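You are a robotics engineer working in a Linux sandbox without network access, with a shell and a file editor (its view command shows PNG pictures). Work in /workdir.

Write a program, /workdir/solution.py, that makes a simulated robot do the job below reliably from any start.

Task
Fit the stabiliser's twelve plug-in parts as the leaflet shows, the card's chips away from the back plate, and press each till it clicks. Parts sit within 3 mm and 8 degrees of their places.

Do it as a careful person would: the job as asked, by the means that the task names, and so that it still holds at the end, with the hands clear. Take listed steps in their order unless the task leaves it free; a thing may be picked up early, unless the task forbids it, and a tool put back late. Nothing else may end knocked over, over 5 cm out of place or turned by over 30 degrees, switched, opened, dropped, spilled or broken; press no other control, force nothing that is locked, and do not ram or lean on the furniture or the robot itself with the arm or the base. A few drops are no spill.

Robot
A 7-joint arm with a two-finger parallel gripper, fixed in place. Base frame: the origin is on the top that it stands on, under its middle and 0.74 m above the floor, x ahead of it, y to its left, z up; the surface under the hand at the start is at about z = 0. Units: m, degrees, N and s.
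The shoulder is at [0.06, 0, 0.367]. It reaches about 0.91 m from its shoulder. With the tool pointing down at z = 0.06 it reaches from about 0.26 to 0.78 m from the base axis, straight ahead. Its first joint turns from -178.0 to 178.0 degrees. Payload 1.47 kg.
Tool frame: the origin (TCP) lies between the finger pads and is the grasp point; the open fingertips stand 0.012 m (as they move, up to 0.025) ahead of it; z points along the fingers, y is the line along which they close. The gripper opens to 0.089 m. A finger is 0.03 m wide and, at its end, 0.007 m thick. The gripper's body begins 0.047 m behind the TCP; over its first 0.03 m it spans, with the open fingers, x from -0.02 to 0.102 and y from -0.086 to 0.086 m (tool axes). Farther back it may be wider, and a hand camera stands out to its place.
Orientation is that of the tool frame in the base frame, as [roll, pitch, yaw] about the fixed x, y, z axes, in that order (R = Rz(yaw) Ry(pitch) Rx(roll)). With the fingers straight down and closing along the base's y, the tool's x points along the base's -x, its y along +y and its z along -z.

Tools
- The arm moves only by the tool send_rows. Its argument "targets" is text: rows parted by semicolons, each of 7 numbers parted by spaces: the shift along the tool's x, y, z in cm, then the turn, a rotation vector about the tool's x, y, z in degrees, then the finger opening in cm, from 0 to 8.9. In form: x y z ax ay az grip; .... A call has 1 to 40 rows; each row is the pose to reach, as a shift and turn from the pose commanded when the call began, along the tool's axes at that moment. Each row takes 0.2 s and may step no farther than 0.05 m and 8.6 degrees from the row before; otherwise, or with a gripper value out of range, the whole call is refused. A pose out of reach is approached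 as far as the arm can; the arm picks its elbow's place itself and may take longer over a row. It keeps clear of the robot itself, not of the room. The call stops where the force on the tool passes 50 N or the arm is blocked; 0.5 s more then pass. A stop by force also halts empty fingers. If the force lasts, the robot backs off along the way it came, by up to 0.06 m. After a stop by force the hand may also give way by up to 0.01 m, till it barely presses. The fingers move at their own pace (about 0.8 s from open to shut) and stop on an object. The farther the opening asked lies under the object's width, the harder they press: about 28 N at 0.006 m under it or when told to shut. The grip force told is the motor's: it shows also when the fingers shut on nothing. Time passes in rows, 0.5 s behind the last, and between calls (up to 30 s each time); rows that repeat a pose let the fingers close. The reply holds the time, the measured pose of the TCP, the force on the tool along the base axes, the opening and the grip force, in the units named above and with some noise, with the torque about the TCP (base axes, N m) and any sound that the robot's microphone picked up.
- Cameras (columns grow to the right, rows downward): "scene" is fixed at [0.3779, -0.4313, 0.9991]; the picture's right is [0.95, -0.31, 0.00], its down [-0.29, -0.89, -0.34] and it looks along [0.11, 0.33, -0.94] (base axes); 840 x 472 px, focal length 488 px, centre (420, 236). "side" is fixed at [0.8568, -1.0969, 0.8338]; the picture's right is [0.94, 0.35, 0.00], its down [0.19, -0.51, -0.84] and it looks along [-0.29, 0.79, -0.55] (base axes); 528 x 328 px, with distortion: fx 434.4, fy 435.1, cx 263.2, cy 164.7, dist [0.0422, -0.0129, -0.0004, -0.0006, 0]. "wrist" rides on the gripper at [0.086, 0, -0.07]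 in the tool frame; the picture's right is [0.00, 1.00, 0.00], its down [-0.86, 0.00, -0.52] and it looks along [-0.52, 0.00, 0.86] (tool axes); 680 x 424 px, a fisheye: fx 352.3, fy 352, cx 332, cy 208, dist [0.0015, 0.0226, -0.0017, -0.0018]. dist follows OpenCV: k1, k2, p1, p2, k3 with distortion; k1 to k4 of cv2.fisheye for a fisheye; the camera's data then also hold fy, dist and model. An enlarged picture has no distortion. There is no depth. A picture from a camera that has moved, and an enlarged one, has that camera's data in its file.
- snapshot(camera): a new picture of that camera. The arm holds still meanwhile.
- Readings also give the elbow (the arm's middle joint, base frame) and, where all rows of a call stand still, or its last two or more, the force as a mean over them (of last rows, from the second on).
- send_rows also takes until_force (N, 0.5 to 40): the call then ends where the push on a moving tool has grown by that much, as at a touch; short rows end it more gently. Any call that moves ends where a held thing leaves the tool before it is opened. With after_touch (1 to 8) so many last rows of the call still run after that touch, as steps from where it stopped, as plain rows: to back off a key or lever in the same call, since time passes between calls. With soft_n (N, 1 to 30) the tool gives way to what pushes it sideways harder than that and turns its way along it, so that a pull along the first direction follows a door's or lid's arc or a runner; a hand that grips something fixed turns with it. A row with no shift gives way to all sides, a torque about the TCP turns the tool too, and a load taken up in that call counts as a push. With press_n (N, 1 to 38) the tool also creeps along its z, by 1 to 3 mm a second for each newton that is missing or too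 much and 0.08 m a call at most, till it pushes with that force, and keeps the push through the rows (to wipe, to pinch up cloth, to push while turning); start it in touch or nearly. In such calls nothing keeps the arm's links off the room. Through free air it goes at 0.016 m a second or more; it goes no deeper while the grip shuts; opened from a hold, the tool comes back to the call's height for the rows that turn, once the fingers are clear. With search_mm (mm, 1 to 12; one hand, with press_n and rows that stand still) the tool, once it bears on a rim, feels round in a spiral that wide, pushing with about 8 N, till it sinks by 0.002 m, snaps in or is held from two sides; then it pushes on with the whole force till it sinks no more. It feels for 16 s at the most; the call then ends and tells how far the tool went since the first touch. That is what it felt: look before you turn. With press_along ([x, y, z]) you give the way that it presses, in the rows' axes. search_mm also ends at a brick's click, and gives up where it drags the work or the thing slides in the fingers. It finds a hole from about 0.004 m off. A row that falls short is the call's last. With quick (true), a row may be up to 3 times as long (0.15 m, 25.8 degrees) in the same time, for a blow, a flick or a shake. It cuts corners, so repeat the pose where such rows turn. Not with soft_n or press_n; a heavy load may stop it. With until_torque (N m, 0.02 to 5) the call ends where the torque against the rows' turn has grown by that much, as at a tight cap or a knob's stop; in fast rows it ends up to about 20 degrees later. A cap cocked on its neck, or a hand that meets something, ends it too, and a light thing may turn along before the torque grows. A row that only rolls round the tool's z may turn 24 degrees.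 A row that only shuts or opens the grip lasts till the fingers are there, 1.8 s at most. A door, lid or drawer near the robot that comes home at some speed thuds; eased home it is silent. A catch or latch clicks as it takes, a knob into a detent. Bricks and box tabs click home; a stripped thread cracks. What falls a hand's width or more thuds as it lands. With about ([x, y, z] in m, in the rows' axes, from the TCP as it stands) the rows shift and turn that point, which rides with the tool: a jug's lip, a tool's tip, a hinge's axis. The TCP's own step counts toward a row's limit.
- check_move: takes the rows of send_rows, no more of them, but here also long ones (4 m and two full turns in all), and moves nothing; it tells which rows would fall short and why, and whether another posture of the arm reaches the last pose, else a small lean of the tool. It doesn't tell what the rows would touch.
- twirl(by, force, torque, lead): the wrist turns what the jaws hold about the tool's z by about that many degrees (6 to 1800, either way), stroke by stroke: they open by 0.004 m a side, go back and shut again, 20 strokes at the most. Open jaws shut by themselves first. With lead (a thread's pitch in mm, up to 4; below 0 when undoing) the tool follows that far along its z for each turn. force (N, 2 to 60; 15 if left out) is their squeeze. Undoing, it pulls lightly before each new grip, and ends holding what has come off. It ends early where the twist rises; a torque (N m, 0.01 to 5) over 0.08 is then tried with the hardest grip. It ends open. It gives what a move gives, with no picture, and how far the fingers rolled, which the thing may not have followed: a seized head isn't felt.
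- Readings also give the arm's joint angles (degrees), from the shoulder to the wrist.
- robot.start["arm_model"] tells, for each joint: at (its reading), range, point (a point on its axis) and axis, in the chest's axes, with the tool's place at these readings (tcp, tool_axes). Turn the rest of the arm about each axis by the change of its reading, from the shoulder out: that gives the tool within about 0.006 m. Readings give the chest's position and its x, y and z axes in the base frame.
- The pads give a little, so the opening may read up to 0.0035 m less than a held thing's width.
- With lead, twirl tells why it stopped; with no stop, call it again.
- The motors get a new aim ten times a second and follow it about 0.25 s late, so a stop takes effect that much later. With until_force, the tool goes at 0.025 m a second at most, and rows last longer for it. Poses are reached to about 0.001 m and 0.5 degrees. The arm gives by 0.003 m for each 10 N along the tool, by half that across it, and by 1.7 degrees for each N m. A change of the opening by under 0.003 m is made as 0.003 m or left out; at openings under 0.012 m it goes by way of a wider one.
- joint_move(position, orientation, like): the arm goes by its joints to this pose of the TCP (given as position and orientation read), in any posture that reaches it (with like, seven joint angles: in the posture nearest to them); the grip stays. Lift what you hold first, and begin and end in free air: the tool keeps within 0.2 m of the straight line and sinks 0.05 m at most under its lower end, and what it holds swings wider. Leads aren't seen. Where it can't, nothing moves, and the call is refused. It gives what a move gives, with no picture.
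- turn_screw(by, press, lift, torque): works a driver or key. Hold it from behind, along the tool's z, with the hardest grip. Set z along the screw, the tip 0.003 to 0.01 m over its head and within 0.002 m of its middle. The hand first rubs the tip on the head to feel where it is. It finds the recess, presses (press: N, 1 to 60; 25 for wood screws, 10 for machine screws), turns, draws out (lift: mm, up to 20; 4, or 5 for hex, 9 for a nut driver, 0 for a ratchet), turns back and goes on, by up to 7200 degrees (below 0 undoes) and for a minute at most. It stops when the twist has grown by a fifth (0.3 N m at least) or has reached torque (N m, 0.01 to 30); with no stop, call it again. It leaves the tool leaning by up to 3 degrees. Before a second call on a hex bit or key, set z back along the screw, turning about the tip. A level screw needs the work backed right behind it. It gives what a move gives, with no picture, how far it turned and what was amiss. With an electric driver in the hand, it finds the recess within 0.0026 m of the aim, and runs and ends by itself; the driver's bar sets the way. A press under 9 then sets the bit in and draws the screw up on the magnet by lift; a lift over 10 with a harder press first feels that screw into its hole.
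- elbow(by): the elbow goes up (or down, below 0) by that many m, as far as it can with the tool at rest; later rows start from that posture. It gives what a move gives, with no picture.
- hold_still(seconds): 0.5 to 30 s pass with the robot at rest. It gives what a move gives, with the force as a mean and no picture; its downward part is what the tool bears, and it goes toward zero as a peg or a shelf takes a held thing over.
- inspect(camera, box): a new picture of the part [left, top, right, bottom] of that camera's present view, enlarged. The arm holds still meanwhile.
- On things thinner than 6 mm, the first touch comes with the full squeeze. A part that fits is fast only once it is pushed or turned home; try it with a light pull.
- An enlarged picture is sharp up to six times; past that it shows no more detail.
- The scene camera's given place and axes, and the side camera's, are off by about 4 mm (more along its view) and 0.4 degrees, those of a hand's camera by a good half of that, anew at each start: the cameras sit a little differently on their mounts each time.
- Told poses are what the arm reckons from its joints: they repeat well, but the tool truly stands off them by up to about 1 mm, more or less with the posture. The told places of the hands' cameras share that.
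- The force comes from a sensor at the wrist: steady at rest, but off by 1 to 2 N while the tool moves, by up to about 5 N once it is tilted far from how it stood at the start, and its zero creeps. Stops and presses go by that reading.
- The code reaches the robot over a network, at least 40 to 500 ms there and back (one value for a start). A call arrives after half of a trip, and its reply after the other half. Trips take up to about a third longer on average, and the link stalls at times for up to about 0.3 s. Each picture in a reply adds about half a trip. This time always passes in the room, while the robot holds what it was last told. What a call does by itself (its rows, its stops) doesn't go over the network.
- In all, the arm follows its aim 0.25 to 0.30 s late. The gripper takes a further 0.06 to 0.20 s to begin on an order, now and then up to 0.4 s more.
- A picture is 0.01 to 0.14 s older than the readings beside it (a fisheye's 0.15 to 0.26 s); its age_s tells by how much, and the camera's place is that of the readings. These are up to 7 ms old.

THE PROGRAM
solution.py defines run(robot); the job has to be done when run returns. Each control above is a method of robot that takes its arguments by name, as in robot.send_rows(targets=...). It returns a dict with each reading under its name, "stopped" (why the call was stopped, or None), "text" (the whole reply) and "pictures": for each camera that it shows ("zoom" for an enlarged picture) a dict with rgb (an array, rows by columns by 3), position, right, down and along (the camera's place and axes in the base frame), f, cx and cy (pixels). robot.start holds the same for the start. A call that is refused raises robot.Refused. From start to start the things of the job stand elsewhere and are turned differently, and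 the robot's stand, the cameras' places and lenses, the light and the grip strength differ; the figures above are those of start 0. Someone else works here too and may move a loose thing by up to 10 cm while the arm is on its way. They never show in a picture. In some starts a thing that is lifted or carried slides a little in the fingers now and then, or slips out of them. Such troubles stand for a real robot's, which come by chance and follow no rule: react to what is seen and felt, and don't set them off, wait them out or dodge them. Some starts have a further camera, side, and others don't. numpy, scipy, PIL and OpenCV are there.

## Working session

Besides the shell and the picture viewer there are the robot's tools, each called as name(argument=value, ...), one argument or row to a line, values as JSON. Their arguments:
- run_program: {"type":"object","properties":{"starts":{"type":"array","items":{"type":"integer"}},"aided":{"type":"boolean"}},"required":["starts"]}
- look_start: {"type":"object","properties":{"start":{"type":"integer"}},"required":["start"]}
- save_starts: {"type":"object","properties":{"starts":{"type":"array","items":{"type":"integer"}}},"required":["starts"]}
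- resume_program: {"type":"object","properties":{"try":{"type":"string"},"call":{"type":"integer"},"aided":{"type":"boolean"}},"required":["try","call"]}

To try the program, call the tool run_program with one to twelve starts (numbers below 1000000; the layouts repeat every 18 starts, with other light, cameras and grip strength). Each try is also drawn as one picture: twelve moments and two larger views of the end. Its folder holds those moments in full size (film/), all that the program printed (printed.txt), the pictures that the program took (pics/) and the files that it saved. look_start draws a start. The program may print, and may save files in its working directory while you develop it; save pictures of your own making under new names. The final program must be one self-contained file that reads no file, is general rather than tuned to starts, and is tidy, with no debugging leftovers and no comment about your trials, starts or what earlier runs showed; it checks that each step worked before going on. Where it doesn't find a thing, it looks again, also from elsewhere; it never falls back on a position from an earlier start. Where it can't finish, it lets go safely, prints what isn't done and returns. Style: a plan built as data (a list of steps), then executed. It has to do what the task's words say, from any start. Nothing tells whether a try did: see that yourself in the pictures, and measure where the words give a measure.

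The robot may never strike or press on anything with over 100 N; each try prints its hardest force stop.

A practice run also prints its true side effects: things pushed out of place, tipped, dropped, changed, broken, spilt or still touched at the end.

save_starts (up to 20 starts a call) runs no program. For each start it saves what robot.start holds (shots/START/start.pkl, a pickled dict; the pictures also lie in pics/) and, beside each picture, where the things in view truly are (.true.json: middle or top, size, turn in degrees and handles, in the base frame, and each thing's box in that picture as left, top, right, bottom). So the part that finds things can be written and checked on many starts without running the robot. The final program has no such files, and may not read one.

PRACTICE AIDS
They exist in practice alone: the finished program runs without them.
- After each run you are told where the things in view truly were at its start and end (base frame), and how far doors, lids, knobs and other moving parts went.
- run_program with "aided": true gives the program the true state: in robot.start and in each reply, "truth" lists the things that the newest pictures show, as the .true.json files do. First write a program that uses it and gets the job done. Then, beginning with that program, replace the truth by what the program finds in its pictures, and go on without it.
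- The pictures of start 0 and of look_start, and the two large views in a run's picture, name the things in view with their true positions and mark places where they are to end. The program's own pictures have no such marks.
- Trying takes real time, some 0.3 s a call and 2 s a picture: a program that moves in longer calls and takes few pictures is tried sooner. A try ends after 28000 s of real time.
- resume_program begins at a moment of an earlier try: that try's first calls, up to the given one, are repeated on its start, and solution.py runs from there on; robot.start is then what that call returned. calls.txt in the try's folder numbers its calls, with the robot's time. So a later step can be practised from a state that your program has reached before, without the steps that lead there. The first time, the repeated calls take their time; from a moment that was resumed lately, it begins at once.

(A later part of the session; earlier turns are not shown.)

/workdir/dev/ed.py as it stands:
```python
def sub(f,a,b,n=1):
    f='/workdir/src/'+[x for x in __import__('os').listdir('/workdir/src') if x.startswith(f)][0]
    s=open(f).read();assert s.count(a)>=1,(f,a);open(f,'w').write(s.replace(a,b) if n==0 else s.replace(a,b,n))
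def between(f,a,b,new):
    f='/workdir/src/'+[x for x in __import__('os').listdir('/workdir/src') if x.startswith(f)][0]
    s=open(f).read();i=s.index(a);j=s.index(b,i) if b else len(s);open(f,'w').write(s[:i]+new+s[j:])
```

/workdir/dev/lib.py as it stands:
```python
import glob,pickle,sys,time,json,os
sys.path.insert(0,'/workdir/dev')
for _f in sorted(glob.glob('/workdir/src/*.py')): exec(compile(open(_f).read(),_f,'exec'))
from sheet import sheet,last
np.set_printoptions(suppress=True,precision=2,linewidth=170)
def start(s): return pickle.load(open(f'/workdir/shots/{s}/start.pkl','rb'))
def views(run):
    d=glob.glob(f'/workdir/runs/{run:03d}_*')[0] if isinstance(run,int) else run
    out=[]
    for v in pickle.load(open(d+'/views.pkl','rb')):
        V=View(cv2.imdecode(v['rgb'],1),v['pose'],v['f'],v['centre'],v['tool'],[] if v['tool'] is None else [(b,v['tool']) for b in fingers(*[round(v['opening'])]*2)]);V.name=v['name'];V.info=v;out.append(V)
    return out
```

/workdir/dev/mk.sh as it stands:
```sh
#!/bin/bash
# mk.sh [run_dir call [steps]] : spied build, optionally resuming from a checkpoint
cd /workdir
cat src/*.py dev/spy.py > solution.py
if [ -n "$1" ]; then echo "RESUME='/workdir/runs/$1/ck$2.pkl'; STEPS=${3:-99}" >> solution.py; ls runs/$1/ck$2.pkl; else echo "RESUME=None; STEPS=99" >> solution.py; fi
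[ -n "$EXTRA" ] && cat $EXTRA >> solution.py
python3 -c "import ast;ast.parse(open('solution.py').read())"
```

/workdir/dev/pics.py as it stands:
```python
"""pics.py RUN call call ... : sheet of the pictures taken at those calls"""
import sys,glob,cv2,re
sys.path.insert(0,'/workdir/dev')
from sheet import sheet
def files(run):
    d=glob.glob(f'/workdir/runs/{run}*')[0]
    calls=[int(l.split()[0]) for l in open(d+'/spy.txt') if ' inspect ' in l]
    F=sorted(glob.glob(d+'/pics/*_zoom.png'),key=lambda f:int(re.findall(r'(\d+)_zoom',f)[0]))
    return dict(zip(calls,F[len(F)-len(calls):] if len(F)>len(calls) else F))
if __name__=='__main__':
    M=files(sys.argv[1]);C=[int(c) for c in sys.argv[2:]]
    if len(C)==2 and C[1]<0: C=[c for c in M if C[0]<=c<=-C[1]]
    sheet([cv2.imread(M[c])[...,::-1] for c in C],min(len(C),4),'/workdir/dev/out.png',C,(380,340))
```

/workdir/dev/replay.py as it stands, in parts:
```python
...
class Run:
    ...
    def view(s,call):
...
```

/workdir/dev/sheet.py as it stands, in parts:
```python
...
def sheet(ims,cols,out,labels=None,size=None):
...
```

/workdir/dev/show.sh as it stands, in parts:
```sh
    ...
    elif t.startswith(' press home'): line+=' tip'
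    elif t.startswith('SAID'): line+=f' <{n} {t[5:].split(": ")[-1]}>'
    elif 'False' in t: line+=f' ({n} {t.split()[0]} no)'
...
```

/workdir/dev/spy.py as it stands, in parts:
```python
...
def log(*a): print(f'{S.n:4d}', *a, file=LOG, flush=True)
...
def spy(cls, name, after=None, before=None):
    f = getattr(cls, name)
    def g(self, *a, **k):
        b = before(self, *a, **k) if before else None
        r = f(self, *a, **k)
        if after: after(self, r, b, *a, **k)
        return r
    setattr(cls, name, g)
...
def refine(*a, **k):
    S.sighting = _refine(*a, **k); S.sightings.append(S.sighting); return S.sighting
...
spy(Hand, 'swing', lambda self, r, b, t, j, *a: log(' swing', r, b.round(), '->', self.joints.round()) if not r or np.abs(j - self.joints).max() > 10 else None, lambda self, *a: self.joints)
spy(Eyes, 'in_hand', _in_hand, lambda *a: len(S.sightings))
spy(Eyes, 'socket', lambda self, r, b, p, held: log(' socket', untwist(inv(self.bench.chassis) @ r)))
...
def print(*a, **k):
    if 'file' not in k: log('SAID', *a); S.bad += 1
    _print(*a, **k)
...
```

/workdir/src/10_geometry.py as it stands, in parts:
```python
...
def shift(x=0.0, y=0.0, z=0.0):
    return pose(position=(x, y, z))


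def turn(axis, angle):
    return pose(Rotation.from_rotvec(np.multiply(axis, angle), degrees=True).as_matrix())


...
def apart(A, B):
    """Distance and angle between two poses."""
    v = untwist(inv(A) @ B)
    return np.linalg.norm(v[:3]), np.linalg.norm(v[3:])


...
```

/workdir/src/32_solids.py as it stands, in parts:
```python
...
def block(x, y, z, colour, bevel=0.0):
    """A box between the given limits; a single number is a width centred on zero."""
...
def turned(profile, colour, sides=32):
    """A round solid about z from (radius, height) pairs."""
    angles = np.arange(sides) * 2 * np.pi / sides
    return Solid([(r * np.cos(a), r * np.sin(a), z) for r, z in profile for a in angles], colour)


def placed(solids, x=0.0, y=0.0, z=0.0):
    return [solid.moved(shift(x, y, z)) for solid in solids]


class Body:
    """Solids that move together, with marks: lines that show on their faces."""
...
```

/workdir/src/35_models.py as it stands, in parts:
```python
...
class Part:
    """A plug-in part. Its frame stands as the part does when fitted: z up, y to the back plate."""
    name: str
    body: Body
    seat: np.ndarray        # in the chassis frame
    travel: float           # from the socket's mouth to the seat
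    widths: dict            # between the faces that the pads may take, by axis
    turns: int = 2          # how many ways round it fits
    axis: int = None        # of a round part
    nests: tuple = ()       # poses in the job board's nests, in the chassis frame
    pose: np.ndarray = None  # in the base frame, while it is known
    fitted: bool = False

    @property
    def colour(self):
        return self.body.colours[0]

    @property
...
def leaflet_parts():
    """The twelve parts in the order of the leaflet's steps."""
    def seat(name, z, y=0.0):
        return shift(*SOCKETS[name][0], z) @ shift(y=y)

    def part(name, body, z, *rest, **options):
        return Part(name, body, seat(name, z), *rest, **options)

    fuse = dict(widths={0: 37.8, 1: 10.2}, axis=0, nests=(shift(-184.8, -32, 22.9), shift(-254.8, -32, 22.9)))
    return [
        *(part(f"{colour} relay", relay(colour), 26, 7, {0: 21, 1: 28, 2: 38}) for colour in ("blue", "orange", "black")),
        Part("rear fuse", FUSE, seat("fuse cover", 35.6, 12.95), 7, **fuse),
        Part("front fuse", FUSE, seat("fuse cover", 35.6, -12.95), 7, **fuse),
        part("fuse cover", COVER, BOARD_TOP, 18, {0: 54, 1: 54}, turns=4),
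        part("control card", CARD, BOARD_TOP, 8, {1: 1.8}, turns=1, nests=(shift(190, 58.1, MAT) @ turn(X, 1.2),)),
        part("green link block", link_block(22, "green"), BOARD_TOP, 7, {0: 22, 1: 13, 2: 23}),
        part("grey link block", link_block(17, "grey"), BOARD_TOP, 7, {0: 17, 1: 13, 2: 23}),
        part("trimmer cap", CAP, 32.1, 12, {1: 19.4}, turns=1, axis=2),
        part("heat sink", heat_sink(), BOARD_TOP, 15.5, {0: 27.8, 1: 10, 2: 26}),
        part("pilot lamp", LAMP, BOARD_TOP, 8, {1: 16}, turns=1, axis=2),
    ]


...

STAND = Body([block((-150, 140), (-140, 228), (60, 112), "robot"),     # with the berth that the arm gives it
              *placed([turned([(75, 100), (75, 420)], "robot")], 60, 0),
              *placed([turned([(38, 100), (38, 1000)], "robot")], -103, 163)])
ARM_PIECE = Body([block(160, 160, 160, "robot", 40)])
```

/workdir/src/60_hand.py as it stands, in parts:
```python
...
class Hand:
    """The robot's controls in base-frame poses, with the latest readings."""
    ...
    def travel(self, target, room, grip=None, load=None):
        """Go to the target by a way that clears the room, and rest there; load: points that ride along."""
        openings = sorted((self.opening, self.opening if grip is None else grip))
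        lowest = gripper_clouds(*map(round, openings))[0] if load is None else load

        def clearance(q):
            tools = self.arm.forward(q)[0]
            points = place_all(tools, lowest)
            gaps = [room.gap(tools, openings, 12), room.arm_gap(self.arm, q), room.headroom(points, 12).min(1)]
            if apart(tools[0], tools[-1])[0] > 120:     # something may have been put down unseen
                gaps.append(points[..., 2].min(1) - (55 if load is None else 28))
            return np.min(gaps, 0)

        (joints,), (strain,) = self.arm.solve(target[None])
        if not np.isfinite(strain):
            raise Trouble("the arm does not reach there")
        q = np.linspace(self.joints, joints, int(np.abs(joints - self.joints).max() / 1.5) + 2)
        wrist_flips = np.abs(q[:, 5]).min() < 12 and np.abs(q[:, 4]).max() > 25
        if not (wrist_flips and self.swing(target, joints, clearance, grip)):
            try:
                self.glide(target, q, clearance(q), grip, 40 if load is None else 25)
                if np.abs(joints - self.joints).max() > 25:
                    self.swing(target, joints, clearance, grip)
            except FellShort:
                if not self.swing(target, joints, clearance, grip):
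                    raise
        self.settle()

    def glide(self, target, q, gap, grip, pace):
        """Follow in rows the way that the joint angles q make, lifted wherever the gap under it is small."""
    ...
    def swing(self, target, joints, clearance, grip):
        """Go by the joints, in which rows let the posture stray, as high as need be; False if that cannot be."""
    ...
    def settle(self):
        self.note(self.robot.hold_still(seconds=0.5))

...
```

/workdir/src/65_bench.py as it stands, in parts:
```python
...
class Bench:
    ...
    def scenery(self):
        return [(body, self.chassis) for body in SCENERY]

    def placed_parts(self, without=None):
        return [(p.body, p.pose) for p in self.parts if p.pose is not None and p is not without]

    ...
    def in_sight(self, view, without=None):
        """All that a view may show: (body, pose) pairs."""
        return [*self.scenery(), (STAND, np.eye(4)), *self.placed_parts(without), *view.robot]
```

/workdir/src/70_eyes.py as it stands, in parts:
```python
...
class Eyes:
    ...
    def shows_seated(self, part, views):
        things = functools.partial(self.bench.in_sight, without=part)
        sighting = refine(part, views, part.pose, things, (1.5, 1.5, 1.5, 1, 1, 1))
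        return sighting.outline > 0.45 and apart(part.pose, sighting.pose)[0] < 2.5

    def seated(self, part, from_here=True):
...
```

```bash
cd /workdir/dev && python3 - <<'E'
from ed import *
sub('35','''STAND = Body([block((-150, 140), (-140, 228), (60, 112), "robot"),     # with the berth that the arm gives it
              *placed([turned([(75, 100), (75, 420)], "robot")], 60, 0),
              *placed([turned([(38, 100), (38, 1000)], "robot")], -103, 163)])''','''STAND = Body([block((-150, 140), (-140, 228), (60, 112), "robot"),     # with the berth that the arm gives it
              *placed([turned([(75, 100), (75, 420)], "robot")], 60, 0)])
POLE = Body(placed([turned([(38, 100), (38, 1000)], "robot")], -103, 163))      # the arm avoids it by itself''')
sub('65','''return [*self.scenery(), (STAND, np.eye(4)), *self.placed_parts(without), *view.robot]''','''return [*self.scenery(), (STAND, np.eye(4)), (POLE, np.eye(4)), *self.placed_parts(without), *view.robot]''')
sub('35','''    nests: tuple = ()   ''','''    leans: tuple = (0,)     # how it may come to lean, about its x, in the play of its socket
    nests: tuple = ()   ''')
sub('35','''{1: 1.8}, turns=1, nests=(shift(190, 58.1, MAT) @ turn(X, 1.2),)),''','''{1: 1.8}, turns=1, leans=(0, 5, -5),
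             nests=(shift(190, 58.1, MAT) @ turn(X, 1.2),)),''')
sub('70','''        sighting = refine(part, views, part.pose, things, (1.5, 1.5, 1.5, 1, 1, 1))
        return sighting.outline > 0.45 and apart(part.pose, sighting.pose)[0] < 2.5
''','''        sightings = (refine(part, views, part.pose @ turn(X, lean), things, (1.5, 1.5, 1.5, 1, 1, 1))
                     for lean in part.leans)
        return any(s.outline > 0.45 and apart(part.pose, s.pose)[0] < 2.5 for s in sightings)
''')
between('60','''        wrist_flips =''','''        self.settle()
''','''        straight = np.flatnonzero(np.abs(q[:, 5]) < 15)
        if len(straight) and 0 < straight[0] and straight[-1] < len(q) - 1:    # pass that in the arm's plane
            q[:, 4] = np.interp(range(len(q)), [0, *straight[[0, -1]], len(q) - 1], [q[0, 4], 0, 0, q[-1, 4]])
        try:
            self.glide(target, q, clearance(q), grip, 40 if load is None else 25)
            if np.abs(joints - self.joints).max() > 25:
                self.swing(target, joints, clearance, grip)
        except FellShort:
            if not self.swing(target, joints, clearance, grip):
                raise
''')
s=open('spy.py').read()
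s=s.replace("spy(Eyes, 'in_hand',","""def _glide(self, target, q, *a):
    flips = np.abs(q[:, 5]).min() < 12 and np.abs(q[:, 4]).max() > 25
    try: _g(self, target, q, *a)
    except FellShort: log(' glide short', flips, q[0].round(), '->', q[-1].round(), self.joints.round()); raise
    if flips: log(' flip', 'ok' if np.abs(q[-1] - self.joints).max() < 40 else 'astray', q[0].round(), '->', q[-1].round(), self.joints.round())
_g = Hand.glide; Hand.glide = _glide
spy(Eyes, 'in_hand',""")
open('spy.py','w').write(s)
s=open('show.sh').read()
s=s.replace("    elif t.startswith('SAID')","    elif t.startswith((' flip',' glide')): line+=' F' if 'flip ok' in t else f' ({n} {t[:13].strip()})'\n    elif t.startswith('SAID Not done'): pass\n    elif t.startswith('SAID')")
open('show.sh','w').write(s)
E
grep -n "STAND" ../src/*.py | cut -c1-120; cd ..; dev/mk.sh
```

```text
../src/35_models.py:166:STAND = Body([block((-150, 140), (-140, 228), (60, 112), "robot"),     # with the berth that the
../src/65_bench.py:22:        self.walled_room = self.bare_room.plus([(WALL, chassis), (STAND, np.eye(4))])
../src/65_bench.py:59:        return [*self.scenery(), (STAND, np.eye(4)), (POLE, np.eye(4)), *self.placed_parts(without
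```

run_program(
  starts=[42,25,20,21],
  aided=true,
)

```text
start 42: the program ran to its end; ended at 1212 s after 683 calls; force stops 0; side effects: none; picture: runs/028_start42/film.png
truly, at the start (base frame, m): blue relay middle [0.503, -0.146, 0.022], turned -151.0 degrees; orange relay middle [0.742, -0.111, 0.022], turned 88.0 degrees; black relay middle [0.72, -0.273, 0.022], turned 84.0 degrees; cartridge fuse middle [0.695, -0.24, 0.023], turned -180.0 degrees; cartridge fuse middle [0.765, -0.24, 0.023], turned -180.0 degrees; fuse cover middle [0.663, -0.112, 0.023], turned -50.0 degrees; control card middle [0.32, -0.326, 0.034], turned -180.0 degrees; green link block middle [0.668, -0.273, 0.018], turned -134.0 degrees; grey link block middle [0.233, -0.368, 0.018], turned -107.0 degrees; pilot lamp middle [0.448, -0.146, 0.019], turned -96.0 degrees; heat sink middle [0.285, -0.384, 0.016], turned -156.0 degrees; trimmer cap middle [0.37, -0.111, 0.019], turned -16.0 degrees; stabiliser chassis middle [0.51, -0.272, 0.036], turned -180.0 degrees; stabiliser job board middle [0.51, -0.26, 0.011], turned -180.0 degrees
truly, at the end (base frame, m): blue relay middle [0.595, -0.276, 0.045], turned 0.0 degrees; orange relay middle [0.548, -0.276, 0.045], turned 0.0 degrees; black relay middle [0.501, -0.276, 0.045], turned 0.0 degrees; cartridge fuse middle [0.582, -0.225, 0.036], turned 0.0 degrees; cartridge fuse middle [0.583, -0.199, 0.036], turned 0.0 degrees; fuse cover middle [0.582, -0.212, 0.035], turned 0.0 degrees; control card middle [0.438, -0.279, 0.046], turned -180.0 degrees; green link block middle [0.515, -0.2, 0.035], turned 0.0 degrees; grey link block middle [0.468, -0.2, 0.035], turned 0.0 degrees; pilot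 lamp middle [0.518, -0.235, 0.036], turned 149.0 degrees; heat sink middle [0.468, -0.24, 0.036], turned 0.0 degrees; trimmer cap middle [0.42, -0.21, 0.041], turned -55.0 degrees
All twelve parts are fitted.

start 25: the program ran to its end; ended at 554 s after 320 calls; force stops 0; side effects: none; picture: runs/028_start25/film.png
truly, at the start (base frame, m): blue relay middle [0.53, 0.408, 0.022], turned -63.0 degrees; orange relay middle [0.725, 0.338, 0.022], turned -164.0 degrees; black relay middle [0.625, 0.309, 0.022], turned -56.0 degrees; cartridge fuse middle [0.59, 0.392, 0.023], turned -135.0 degrees; cartridge fuse middle [0.64, 0.442, 0.023], turned -135.0 degrees; fuse cover middle [0.437, 0.42, 0.023], turned 146.0 degrees; control card middle [0.386, 0.066, 0.034], turned -135.0 degrees; green link block middle [0.385, 0.131, 0.018], turned -60.0 degrees; grey link block middle [0.248, 0.168, 0.018], turned 175.0 degrees; pilot lamp middle [0.295, 0.263, 0.019], turned -56.0 degrees; heat sink middle [0.334, -0.015, 0.016], turned -163.0 degrees; trimmer cap middle [0.233, 0.217, 0.019], turned -119.0 degrees; stabiliser leaflet middle [0.664, 0.057, 0.133], turned -135.0 degrees; stabiliser chassis middle [0.482, 0.239, 0.036], turned -135.0 degrees
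truly, at the end (base frame, m): blue relay middle [0.545, 0.297, 0.045], turned 44.0 degrees; orange relay middle [0.512, 0.263, 0.045], turned 45.0 degrees; black relay middle [0.479, 0.23, 0.045], turned 45.0 degrees; cartridge fuse middle [0.5, 0.324, 0.036], turned 45.0 degrees; cartridge fuse middle [0.64, 0.442, 0.023], turned -135.0 degrees; fuse cover middle [0.437, 0.42, 0.023], turned 146.0 degrees; control card middle [0.386, 0.066, 0.034], turned -135.0 degrees; green link block middle [0.385, 0.131, 0.018], turned -60.0 degrees; grey link block middle [0.248, 0.168, 0.018], turned 175.0 degrees; pilot lamp middle [0.298, 0.265, 0.019], turned 32.0 degrees; heat sink middle [0.335, -0.015, 0.016], turned -163.0 degrees; trimmer cap middle [0.233, 0.217, 0.019], turned -119.0 degrees; stabiliser chassis middle [0.482, 0.239, 0.036], turned -135.0 degrees; stabiliser job board middle [0.474, 0.248, 0.011], turned -135.0 degrees; stabiliser leaflet middle [0.664, 0.057, 0.133], turned -135.0 degrees
front fuse: the arm does not reach there
front fuse: the arm does not reach there
front fuse: the arm does not reach there
front fuse: the arm does not reach there
11, in call
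    if S.bad > LIMIT or time.time() - S.t > 2000: raise RuntimeError('dev limit')
                                                  ^^^^^^^^^^^^^^^^^^^^^^^^^^^^^^^
RuntimeError: dev limit

start 20: the program ran to its end; ended at 1180 s after 583 calls; force stops 0; side effects: none; picture: runs/028_start20/film.png
truly, at the start (base frame, m): blue relay middle [0.302, 0.194, 0.022], turned -152.0 degrees; orange relay middle [0.1, 0.424, 0.022], turned 120.0 degrees; black relay middle [0.213, 0.398, 0.022], turned 171.0 degrees; cartridge fuse middle [0.205, 0.29, 0.023], turned 0.0 degrees; cartridge fuse middle [0.135, 0.29, 0.023], turned 0.0 degrees; fuse cover middle [0.168, 0.232, 0.023], turned 168.0 degrees; control card middle [0.58, 0.376, 0.034], turned 0.0 degrees; green link block middle [0.6, 0.302, 0.018], turned -71.0 degrees; grey link block middle [0.556, 0.164, 0.018], turned -160.0 degrees; pilot lamp middle [0.621, 0.256, 0.019], turned 67.0 degrees; heat sink middle [0.584, 0.197, 0.016], turned -9.0 degrees; trimmer cap middle [0.679, 0.261, 0.019], turned -149.0 degrees; stabiliser chassis middle [0.39, 0.322, 0.036], turned 0.0 degrees; stabiliser job board middle [0.39, 0.31, 0.011], turned 0.0 degrees; stabiliser leaflet middle [0.39, 0.58, 0.133], turned 0.0 degrees
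truly, at the end (base frame, m): blue relay middle [0.305, 0.326, 0.045], turned -180.0 degrees; orange relay middle [0.352, 0.326, 0.045], turned 0.0 degrees; black relay middle [0.399, 0.326, 0.045], turned -180.0 degrees; cartridge fuse middle [0.318, 0.275, 0.036], turned 0.0 degrees; cartridge fuse middle [0.318, 0.249, 0.036], turned 180.0 degrees; fuse cover middle [0.318, 0.262, 0.035], turned -90.0 degrees; control card middle [0.462, 0.329, 0.046], turned 0.0 degrees; green link block middle [0.385, 0.25, 0.035], turned 180.0 degrees; grey link block middle [0.432, 0.25, 0.035], turned -180.0 degrees; pilot lamp middle [0.382, 0.285, 0.036], turned -71.0 degrees; heat sink middle [0.432, 0.29, 0.036], turned -180.0 degrees; trimmer cap middle [0.48, 0.26, 0.041], turned 64.0 degrees
All twelve parts are fitted.

start 21: the program ran to its end; ended at 1170 s after 688 calls; force stops 0; side effects: none; picture: runs/028_start21/film.png
truly, at the start (base frame, m): blue relay middle [0.272, 0.199, 0.022], turned 9.0 degrees; orange relay middle [0.215, 0.301, 0.022], turned 78.0 degrees; black relay middle [0.46, 0.408, 0.022], turned 86.0 degrees; cartridge fuse middle [0.255, 0.24, 0.023], turned 0.0 degrees; cartridge fuse middle [0.185, 0.24, 0.023], turned 0.0 degrees; fuse cover middle [0.231, 0.135, 0.023], turned -64.0 degrees; control card middle [0.63, 0.326, 0.034], turned 0.0 degrees; green link block middle [0.592, 0.378, 0.018], turned 58.0 degrees; grey link block middle [0.695, 0.327, 0.018], turned -47.0 degrees; pilot lamp middle [0.64, 0.174, 0.019], turned -126.0 degrees; heat sink middle [0.632, 0.115, 0.016], turned 152.0 degrees; trimmer cap middle [0.665, 0.375, 0.019], turned 114.0 degrees; stabiliser job board middle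 [0.44, 0.26, 0.011], turned 0.0 degrees; stabiliser chassis middle [0.44, 0.272, 0.036], turned 0.0 degrees
truly, at the end (base frame, m): blue relay middle [0.355, 0.277, 0.045], turned -1.0 degrees; orange relay middle [0.402, 0.276, 0.045], turned 0.0 degrees; black relay middle [0.449, 0.276, 0.045], turned -179.0 degrees; cartridge fuse middle [0.369, 0.199, 0.036], turned 0.0 degrees; cartridge fuse middle [0.369, 0.225, 0.036], turned 0.0 degrees; fuse cover middle [0.368, 0.212, 0.035], turned -90.0 degrees; control card middle [0.512, 0.279, 0.046], turned 0.0 degrees; green link block middle [0.435, 0.2, 0.035], turned 0.0 degrees; grey link block middle [0.482, 0.2, 0.035], turned 0.0 degrees; pilot lamp middle [0.432, 0.235, 0.036], turned -112.0 degrees; heat sink middle [0.482, 0.24, 0.036], turned 1.0 degrees; trimmer cap middle [0.53, 0.21, 0.041], turned 92.0 degrees
rear fuse: the fingers did not close on it
rear fuse: it slipped out of the fingers
fuse cover: the arm does not reach there
fuse cover: the arm does not reach there
heat sink: it no longer lies where it was seen
All twelve parts are fitted.
```

```bash
cd /workdir; dev/show.sh 028
```

```text
== 028_start20
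 survey
38 blue relay: UP6.5 SE0.2 snap p
91 orange relay: UP6.5 F F SE0.2 snap p p
147 black relay: UP8.9 SE0.2 snap p p
205 rear fuse: SE4.3 snap
235 front fuse: SE4.5 snap
264 fuse cover: SE2.5 snap p
298 control card: SE1.2 snap p
327 green link block: UP12.5 SE0.2 snap
376 grey link block: UP10.5 SE0.1 snap
435 trimmer cap: SE1.3 snap p
468 heat sink: UP9.4 SE0.4 snap
523 pilot lamp: UP8.5 F F SE1.0 snap p <583 All twelve parts are fitted.>
583 end: 459
== 028_start21
 survey
44 blue relay: (46 swing off) UP6.4 SE0.2 snap
94 orange relay: LY11.7 UP6.4 SE0.2 snap
164 black relay: UP10.7 SE0.2 snap
214 rear fuse: SE5.5 <231 the fingers did not close on it> SE7.8 p p snap <261 it slipped out of the fingers> survey tip p p
287 front fuse: SE4.4 snap
313 fuse cover: SE3.1 <321 the arm does not reach there> SE3.0 <330 the arm does not reach there> survey SE3.2 (351 swing no) snap p
371 control card: SE1.2 snap p
402 green link block: UP9.5 SE0.2 snap p
458 grey link block: UP9.7 SE0.1 snap
512 trimmer cap: SE1.3 snap p p
544 heat sink: UP11.4 UP12.5 <578 it no longer lies where it was seen> (586 study no) survey SE0.4 snap
629 pilot lamp: UP10.3 SE1.0 snap <688 All twelve parts are fitted.>
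688 end: 535
== 028_start25
 F F survey
45 blue relay: UP6.6 SE0.2 snap
96 orange relay: LY12.2 UP6.4 SE0.2 snap
172 black relay: UP6.9 SE0.2 snap p
229 rear fuse: SE4.1 p p tip snap p
270 front fuse: SE9.0 <276 the arm does not reach there> UP9.6 <284 the arm does not reach there> survey SE10.3 <301 the arm does not reach there> survey UP11.1 <320 the arm does not reach there> !!  321 dev limit
321 end: 257
== 028_start42
 F F survey
44 blue relay: UP9.2 SE0.2 snap
96 orange relay: UP6.9 SE0.2 snap
147 black relay: LY11.8 UP6.5 SE0.2 snap
229 rear fuse: SE4.1 snap p
264 front fuse: UP10.2 SE3.7 snap
322 fuse cover: SE0.4 snap p p
354 control card: SE1.2 snap p
386 green link block: LY15.6 UP8.5 SE0.2 snap p
460 grey link block: UP8.9 F (478 flip astray) SE0.1 snap
515 trimmer cap: SE1.8 snap
539 heat sink: UP11.0 F F SE0.4 snap p p
596 pilot lamp: LY16.4 UP8.3 SE1.0 snap p <683 All twelve parts are fitted.>
683 end: 501
```

```bash
cd /workdir && sed -n '/^ 214 REAR/,/^ 287 FRONT/p;/^ 544 HEAT/,/^ 629/p' runs/028_start21/log.txt | cut -c1-170; sed -n '/^22[5-9] /p;/^23[01] /p;/^25[0-9] /p;/^26[01] /p' runs/028_start21/spy.txt | grep -v inspect | cut -c1-170; sed -n '/^ 229 REAR/,/^ 276/p' runs/028_start25/log.txt | cut -c1-170;  sed -n '/^ 264 FRONT/,/^ 322/p' runs/028_start42/log.txt | cut -c1-170
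```

```text
 214 REAR FUSE real 195
 221  study True ['0.69/0.98/0.63', '0.69/0.99/0.56'] at [-254.4  -31.7   22.9] up [ 0  0 10] truth-est [-0.1  0.5 -0.2]
 221  move seat cost 5.5 w 10.2 16 16 lean 0 0 tip [0. 0. 0.]
 225  glance 0.70 [-0.  0. -0.]
 231 SAID rear fuse: the fingers did not close on it
 233 REAR FUSE real 207
 240  study True ['0.67/0.96/0.61', '0.67/0.97/0.55'] at [-253.6  -33.    22.9] up [ 0  0 10] truth-est [ 0.2  0.7 -0.2]
 240  move seat cost 7.8 w 10.2 16 16 lean 0 0 tip [ 4. -0.  0.]
 244  glance 0.69 [ 0.5  0.1 -0. ]
 249  picked 9.5 28N
 253  in hand [-0. -0. -0.] truth-est [-0.7  0.9  0.1]
 254  socket [-0.1  0.2 -0.3  0.  -0.  -0. ]
 259    *  F=[-2.0, -3.6, 28.5] w=9.2/27.7   
 260    *  F=[2.3, 1.3, -0.9] w=9.2/27.7   
 261    *  F=[0.4, -0.4, 1.3] w=0.0/22.8 snap stopped in row 8: the held thing left the tool [0.0002, -0.0022, 0.0014]
 261 SAID rear fuse: it slipped out of the fingers
 263 REAR FUSE real 231
 271  survey; missing []
 277  study True ['0.81/1.10/0.03', '0.80/1.10/-0.03'] at [-71.2 -46.3  36.1] up [ 0  1 10] truth-est [ 0.7  0.1 -0.3]
 277  press home
 282    *  F=[-4.4, -4.0, 38.1] w=0.0/21.7   
 283    *  F=[-0.2, -0.1, 0.8] w=0.0/23.0   
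 287  seated True 0.69 [ 0.2  0.9 -0.7  0.1  0.4 -0.1] truth-est [1.1 0.7 0.2]
 287 FRONT FUSE real 249
 544 HEAT SINK real 419
 550  study True ['0.96/1.56/0.98', '0.86/1.48/0.93'] at [ 192.  -156.8   15.7] up [ 0 10  0] truth-est [ 0.6  0.6 -0. ]
 550  move upright cost 11.4 w 27.8 16 16 lean -15 67 tip [ 0.  -0.1 17.1]
 554  glance 0.88 [ 0.  -0.2 -0.3]
 561  picked 28.1 28N
 566  release; at [  39.  -259.9  -23.5] [-0.1  0.5  1.1]
 568 HEAT SINK real 436
 575  study True ['0.46/0.95/-0.20', '0.67/1.09/0.05'] at [  80.1 -293.1   11.5] up [-10   0   0] truth-est [1.5 0.9 0.8]
 575  move upright cost 12.5 w 10 16 16 lean -35 55 tip [-4.1  0.  15.9]
 578 SAID heat sink: it no longer lies where it was seen
 580 HEAT SINK real 454
 586  study False ['0.63/1.07/0.23', '0.56/0.97/-0.30'] at [  80.4 -292.9   11.5] up [-10   0   0] truth-est [1.2 0.7 0.8]
 595  survey; missing []
 601  study True ['0.87/1.48/0.40', '0.78/1.40/0.03'] at [  80.8 -292.3   12.3] up [ 0  0 10] truth-est [ 0.8  0.1 -0. ]
 601  move seat cost 0.4 w 27.8 16 16 lean 0 0 tip [ 0. -0.  9.]
 606  glance 0.63 [ 0.  -0.  -0.1]
 611  picked 28.1 27N
 619  in hand [0.1 0.1 0.1] truth-est [0.1 0.9 0.4]
 620  socket [ 0.4  0.6 -0.4  0.   0.  -0. ]
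 625    *  F=[0.6, -0.6, 1.4] w=28.1/27.2 snap sank [-0.0001, -0.0008, -0.0013]
 625  release; off seat [ 0.8  0.7 -0.5] [ 0.6 -0.6  1.4]
 629  seated True 0.64 [ 0.5  0.3 -0.3  0.1  0.1  1. ] truth-est [ 0.7  0.8 -0.2]
226 send_rows 2 {} t=408.4 p=[185.4 239.9  78. ] F=[-0.3, -0.2, -0.2] w=25.9/0.1   
227 send_rows 7 {'until_force': 5} t=410.4 p=[184.8 240.2  50.3] F=[-0.5, 0.0, -0.5] w=25.9/0.1   
228 send_rows 2 {} t=411.5 p=[185.7 239.3  50.4] F=[-0.3, -0.2, -0.4] w=25.9/0.0   
229 send_rows 2 {} t=412.5 p=[185.1 240.   50.1] F=[-0.2, 0.0, -0.4] w=25.9/0.1   
230 send_rows 4 {'until_force': 3} t=413.9 p=[185.  238.7  49. ] F=[-0.2, -0.1, -0.4] w=25.9/0.0   
231 send_rows 2 {} t=415.4 p=[185.3 240.1  51.7] F=[-0.3, 0.0, 8.2] w=0.0/21.8   
250 send_rows 3 {} t=448.5 p=[190.6 237.8 125.3] F=[0.5, -0.3, -0.4] w=9.5/27.9   
251 send_rows 11 {} t=451.3 p=[372.3 225.2  81.4] F=[0.0, -0.2, -0.6] w=9.5/27.9   
252 hold_still  {'seconds': 0.5} t=452.4 p=[372.2 225.1  81.4] F=[0.0, -0.2, -0.6] w=9.5/27.5   
255 send_rows 3 {'until_force': 5} t=454.0 p=[372.1 224.5  69.4] F=[0.1, -0.1, -0.5] w=9.5/27.5   
256 send_rows 2 {} t=455.0 p=[372.2 224.8  70.6] F=[0.2, -0.1, -0.6] w=9.5/28.2   
257 send_rows 2 {} t=456.0 p=[372.6 223.8  69.3] F=[0.1, -0.1, -0.6] w=9.5/27.6   
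258 send_rows 10 {'until_force': 9} t=458.2 p=[373.7 224.7  63.5] F=[0.4, 0.1, 0.0] w=9.5/27.9  stopped in row 8: the force on the tool changed by as much as was asked 
259 send_rows 8 {'press_n': 26} t=460.5 p=[373.4 224.5  63.2] F=[-2.0, -3.6, 28.5] w=9.2/27.7   
260 send_rows 5 {'press_n': 1} t=462.1 p=[373.7 224.6  63.4] F=[2.3, 1.3, -0.9] w=9.2/27.7   
261 send_rows 8 {'press_n': 24, 'search_mm': 4} t=470.0 p=[373.8 222.3  64.8] F=[0.4, -0.4, 1.3] w=0.0/22.8 snap stopped in row 8: the held thing left the tool [0.0002, -
 229 REAR FUSE real 191
 235  study True ['0.81/1.07/0.81', '0.87/1.06/0.69'] at [-185.2  -32.7   22. ] up [ 0  0 10] truth-est [-0.  -0.9  1.1]
 235  move seat cost 4.1 w 37.8 16 16 lean 0 0 tip [-0.  0.  1.]
 242  glance 0.71 [-0.1 -0.   0. ]
 247  picked 38.0 28N
 254  in hand [ 0. -0.  0.] truth-est [0.2 0.3 1.7]
 255  socket [-0.3 -0.4 -0.4 -0.  -0.  -0. ]
 258    *  F=[-0.1, -0.9, 28.1] w=38.0/27.8   
 259    *  F=[2.4, 1.6, 0.0] w=38.0/28.1   
 259  release; off seat [-0.7 -0.2 -0.4] [2.4 1.6 0. ]
 261  press home
 265    *  F=[-3.5, -4.2, 38.1] w=0.0/21.8 snap  
 266    *  F=[1.5, 0.5, 2.9] w=0.0/22.4   
 270  seated True 0.70 [-1.2 -0.2 -0.6 -0.   0.5  0.1] truth-est [0.6 1.1 0.4]
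 270 FRONT FUSE real 217
 276  study True ['0.70/0.99/0.84', '0.84/1.03/0.70'] at [-255.1  -32.7   22.6] up [ 0  0 10] truth-est [ 0.4 -0.3  0.6]
 264 FRONT FUSE real 222
 271  study True ['0.86/1.15/0.79', '0.64/0.92/0.54'] at [-254.9  -31.2   22.9] up [ 0  0 10] truth-est [ 1.1 -0.3  0.5]
 271  move upright cost 10.2 w 37.8 16 16 lean -35 -35 tip [0.  9.3 7.7]
 276  glance 0.77 [ 0.7 -0.1  0. ]
 283  picked 38.1 27N
 286  release; at [  72.3 -216.7  -31.3] [-0.4 -1.   1.4]
 288 FRONT FUSE real 239
 301  study True ['0.58/0.76/0.66', '0.57/0.69/0.58', '0.55/0.71/0.54', '0.52/0.68/0.50'] at [   1.9 -289.4    4.5] up [ 0  0 10] truth-est [ 0.6  0.1 -0.1]
 301  move seat cost 3.7 w 37.8 16 16 lean 0 0 tip [ 0. -0.  1.]
 304  glance 0.56 [ 0.7 -0.1 -0.1]
 311  picked 38.1 28N
 315  in hand [0.1 0.1 0.1] truth-est [ 1.1  0.4 -0.1]
 316  socket [-0.5 -0.2 -0.4  0.  -0.  -0. ]
 318    *  F=[2.2, -0.9, 0.7] w=38.1/28.2 snap stopped in row 10: the force on the tool changed by as much as was asked 
 318  release; off seat [-1.1  0.8  0.3] [ 2.2 -0.9  0.7]
 322  seated True 0.71 [-0.7 -0.4 -1.2 -0.1  0.2 -0.2] truth-est [ 2.6 -0.5  0.3]
```

```bash
cd /workdir/dev && cat > v1.py <<'E'
from replay import *
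ims=[]
R=Run('028_start21');print([c for c in R.M if 566<c<607])
for c in [c for c in R.M if 566<c<587][:4]: ims.append(R.view(c).rgb)
R=Run('028_start42')
for c in [c for c in R.M if 288<c<=301]: ims.append(R.view(c).rgb)
sheet([np.clip(i,0,255).astype('u1') for i in ims],4,'/workdir/dev/out.png',list(range(len(ims))),(380,340))
E
python3 v1.py; sed -n 1,137p ../src/40_edges.py
```

```text
[571, 575, 578, 583, 586, 590, 591, 592, 593, 594, 595, 598, 601, 606]

# --------------------------------------------------------------------------- fitting models to edges


@dataclass
class Edges:
    """Points on a body's edges as one view shows them, and what was found across each."""
    view: View
    points: np.ndarray          # in the body's frame
    pixels: np.ndarray
    normals: np.ndarray         # in the picture, pointing out of the body
    colours: np.ndarray         # on the inner side
    kinds: np.ndarray           # OUTLINE, CREASE or MARK
    scale: float = 1.0
    offsets: np.ndarray = None  # the places searched along the normals
    strength: np.ndarray = None


OUTLINE, CREASE, MARK = range(3)


def visible_edges(view, body, T, others=(), spacing=1.0):
    eye = apply(inv(T), view.eye)
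    facing = (body.flanks * (eye - body.edges[:, :1])).sum(-1) > 0
    sharp = (body.flanks[:, 0] * body.flanks[:, 1]).sum(-1) < 0.85
    lines = body.edges[(facing[:, 0] != facing[:, 1]) | (facing.all(1) & sharp)]
    plain = len(lines)
    lines = np.vstack([lines, np.reshape(body.marks, (-1, 2, 3))])
    lengths = np.linalg.norm(lines[:, 1] - lines[:, 0], axis=1)
    ends = np.cumsum(lengths)
    along = np.arange(spacing / 2, ends[-1], spacing)
    line = np.searchsorted(ends, along)
    direction = unit(lines[line, 1] - lines[line, 0])
    points = lines[line, 1] - direction * (ends[line] - along)[:, None]
    world = apply(T, points)
    pixels = view.project(world)
    tangent = view.project(apply(T, points + direction)) - pixels
    keep = view.shows(pixels, 4) & (view.scale(world) > 0) & (np.linalg.norm(tangent, axis=1) > 0.3 * view.scale(world))
    points, world, pixels, is_mark = points[keep], world[keep], pixels[keep], line[keep] >= plain
    normals = unit(tangent[keep]) @ [[0, 1], [-1, 0]]
    sides = cast(view, np.vstack([pixels - normals * .6, pixels + normals * .6]), [(body, T), *others])
    depth, colour, normal = (np.stack(np.split(a, 2), 1) for a in sides)
    distance = np.linalg.norm(world - view.eye, axis=1)
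    gap = np.minimum(depth - distance[:, None], 1e4)
    inner = np.abs(gap).argmin(1)
    rows = np.arange(len(points))
    slack = 1.3 + 3 / view.scale(world)
    keep = (np.abs(gap[rows, inner]) < slack) & (gap.min(1) > -slack)
    differs = colour[:, 0] != colour[:, 1]
    folds = (normal[:, 0] * normal[:, 1]).sum(1) < 0.85
    keep &= (differs | folds | is_mark) & np.isin(colour[rows, inner], body.colours)
    kinds = np.where(is_mark, MARK, np.where(differs, OUTLINE, CREASE))
    normals = normals * (1 - 2 * inner)[:, None]
    return Edges(view, points[keep], pixels[keep], normals[keep], colour[rows, inner][keep], kinds[keep])


def search_edges(edges, reach):
    """Fill in how much each place across the edges, up to `reach` pixels off, looks like one."""
    stride = max(1.0, reach / 24)
    count = int(reach / stride) + 4
    across = np.arange(-count, count + 1) * stride
    tangents = edges.normals @ [[0, 1], [-1, 0]]
    profile = 0
    for slide in (-2, -1, 0, 1, 2):
        at = (edges.pixels + tangents * slide * stride)[:, None] + edges.normals[:, None] * across[:, None]
        at = at.astype(np.float32)
        profile = profile + cv2.remap(edges.view.rgb, at[..., 0], at[..., 1], cv2.INTER_LINEAR,
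                                      borderMode=cv2.BORDER_REPLICATE) / 5
    slope = gaussian_filter1d(profile, 0.9, axis=1, order=1)
    slope /= gaussian_filter1d(profile, 2.5, axis=1) + 12
    bright = slope.mean(-1)
    step = np.sqrt(bright ** 2 + 3 * ((slope - bright[..., None]) ** 2).sum(-1))
    strength = np.minimum(step / 0.04, 1) * (1 + step)
    tints = tint(profile)
    for colour in set(edges.colours[edges.kinds == OUTLINE]):
        rows = (edges.colours == colour) & (edges.kinds == OUTLINE)
        like = likeness(tints[rows], colour)
        inside = np.roll(np.maximum(like, 0.75 * tinged(profile[rows], colour)), 3, 1)
        outside = np.roll(like, -3, 1)
        strength[rows] *= 0.3 + 0.7 * inside * (1 - 0.7 * outside)
    before, after = np.roll(step, 1, 1), np.roll(step, -1, 1)
    peak = (step >= before) & (step > after)
    fine = (after - before) / (2 * np.maximum(2 * step - before - after, 1e-9))
    edges.offsets = (across + np.clip(fine, -.5, .5) * stride)[:, 3:-3]
    edges.strength = np.where(peak, strength, 0)[:, 3:-3]
    return edges


def match(edges, pixels, sigma):
    """For edge points now at `pixels`: the way to the likeliest edge along the normal, and its merit."""
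    misses = edges.offsets - ((pixels - edges.pixels) * edges.normals).sum(1)[:, None]
    merit = edges.strength * np.exp(-(misses / sigma) ** 2 / 2)
    best = merit.argmax(1)
    rows = np.arange(len(best))
    return misses[rows, best], merit[rows, best]


def adjust(sets, project, spreads, reach, start=None):
    """Parameters (with the given prior spreads) that bring the edge sets onto what was found.

    project(x, i) gives the pixels of set i; reach is the search range in mm.
    """
    x = np.zeros(len(spreads)) if start is None else start.copy()
    scales = [e.scale for e in sets]
    base = [project(x, i) for i in range(len(sets))]
    slopes = [np.stack([((project(x + dx, i) - base[i]) * e.normals).sum(1) * 10
                        for dx in np.eye(len(x)) / 10], 1) for i, e in enumerate(sets)]
    for share in (.7, .5, .35, .25, .18, .13, .1, .1):
        H, g = np.diag(1 / np.square(spreads)), -x / np.square(spreads)
        for i, e in enumerate(sets):
            sigma = max(reach * share * scales[i], 1.2)
            miss, merit = match(e, project(x, i), sigma)
            weight = merit * np.where(e.kinds == OUTLINE, 1, 0.3) / (sigma ** 2 + miss ** 2)
            H += slopes[i].T * weight @ slopes[i]
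            g += slopes[i].T @ (weight * miss)
        x += np.linalg.solve(H, g)
    return x


def read_edges(view, body, T, others, reach, spacing=1.0):
    edges = visible_edges(view, body, T, others(view), spacing)
    if len(edges.points) < 6:
        return None
    edges.scale = np.median(view.scale(apply(T, edges.points)))
    return search_edges(edges, reach * edges.scale + 1)


def agreement(sets, T, weight=lambda edges: np.where(edges.kinds == OUTLINE, 1, 0.08)):
    """From 0 to 1, the share of the body's edges, as weighted, that the pictures bear out."""
    shown, total = 0, 3
    for e in sets:
        merits = match(e, e.view.project(apply(T, e.points)), max(0.25 * e.scale, 1.2))[1]
        shown += (np.minimum(merits / 0.7, 1) * weight(e)).sum()
        total += weight(e).sum()
    return shown / total
```

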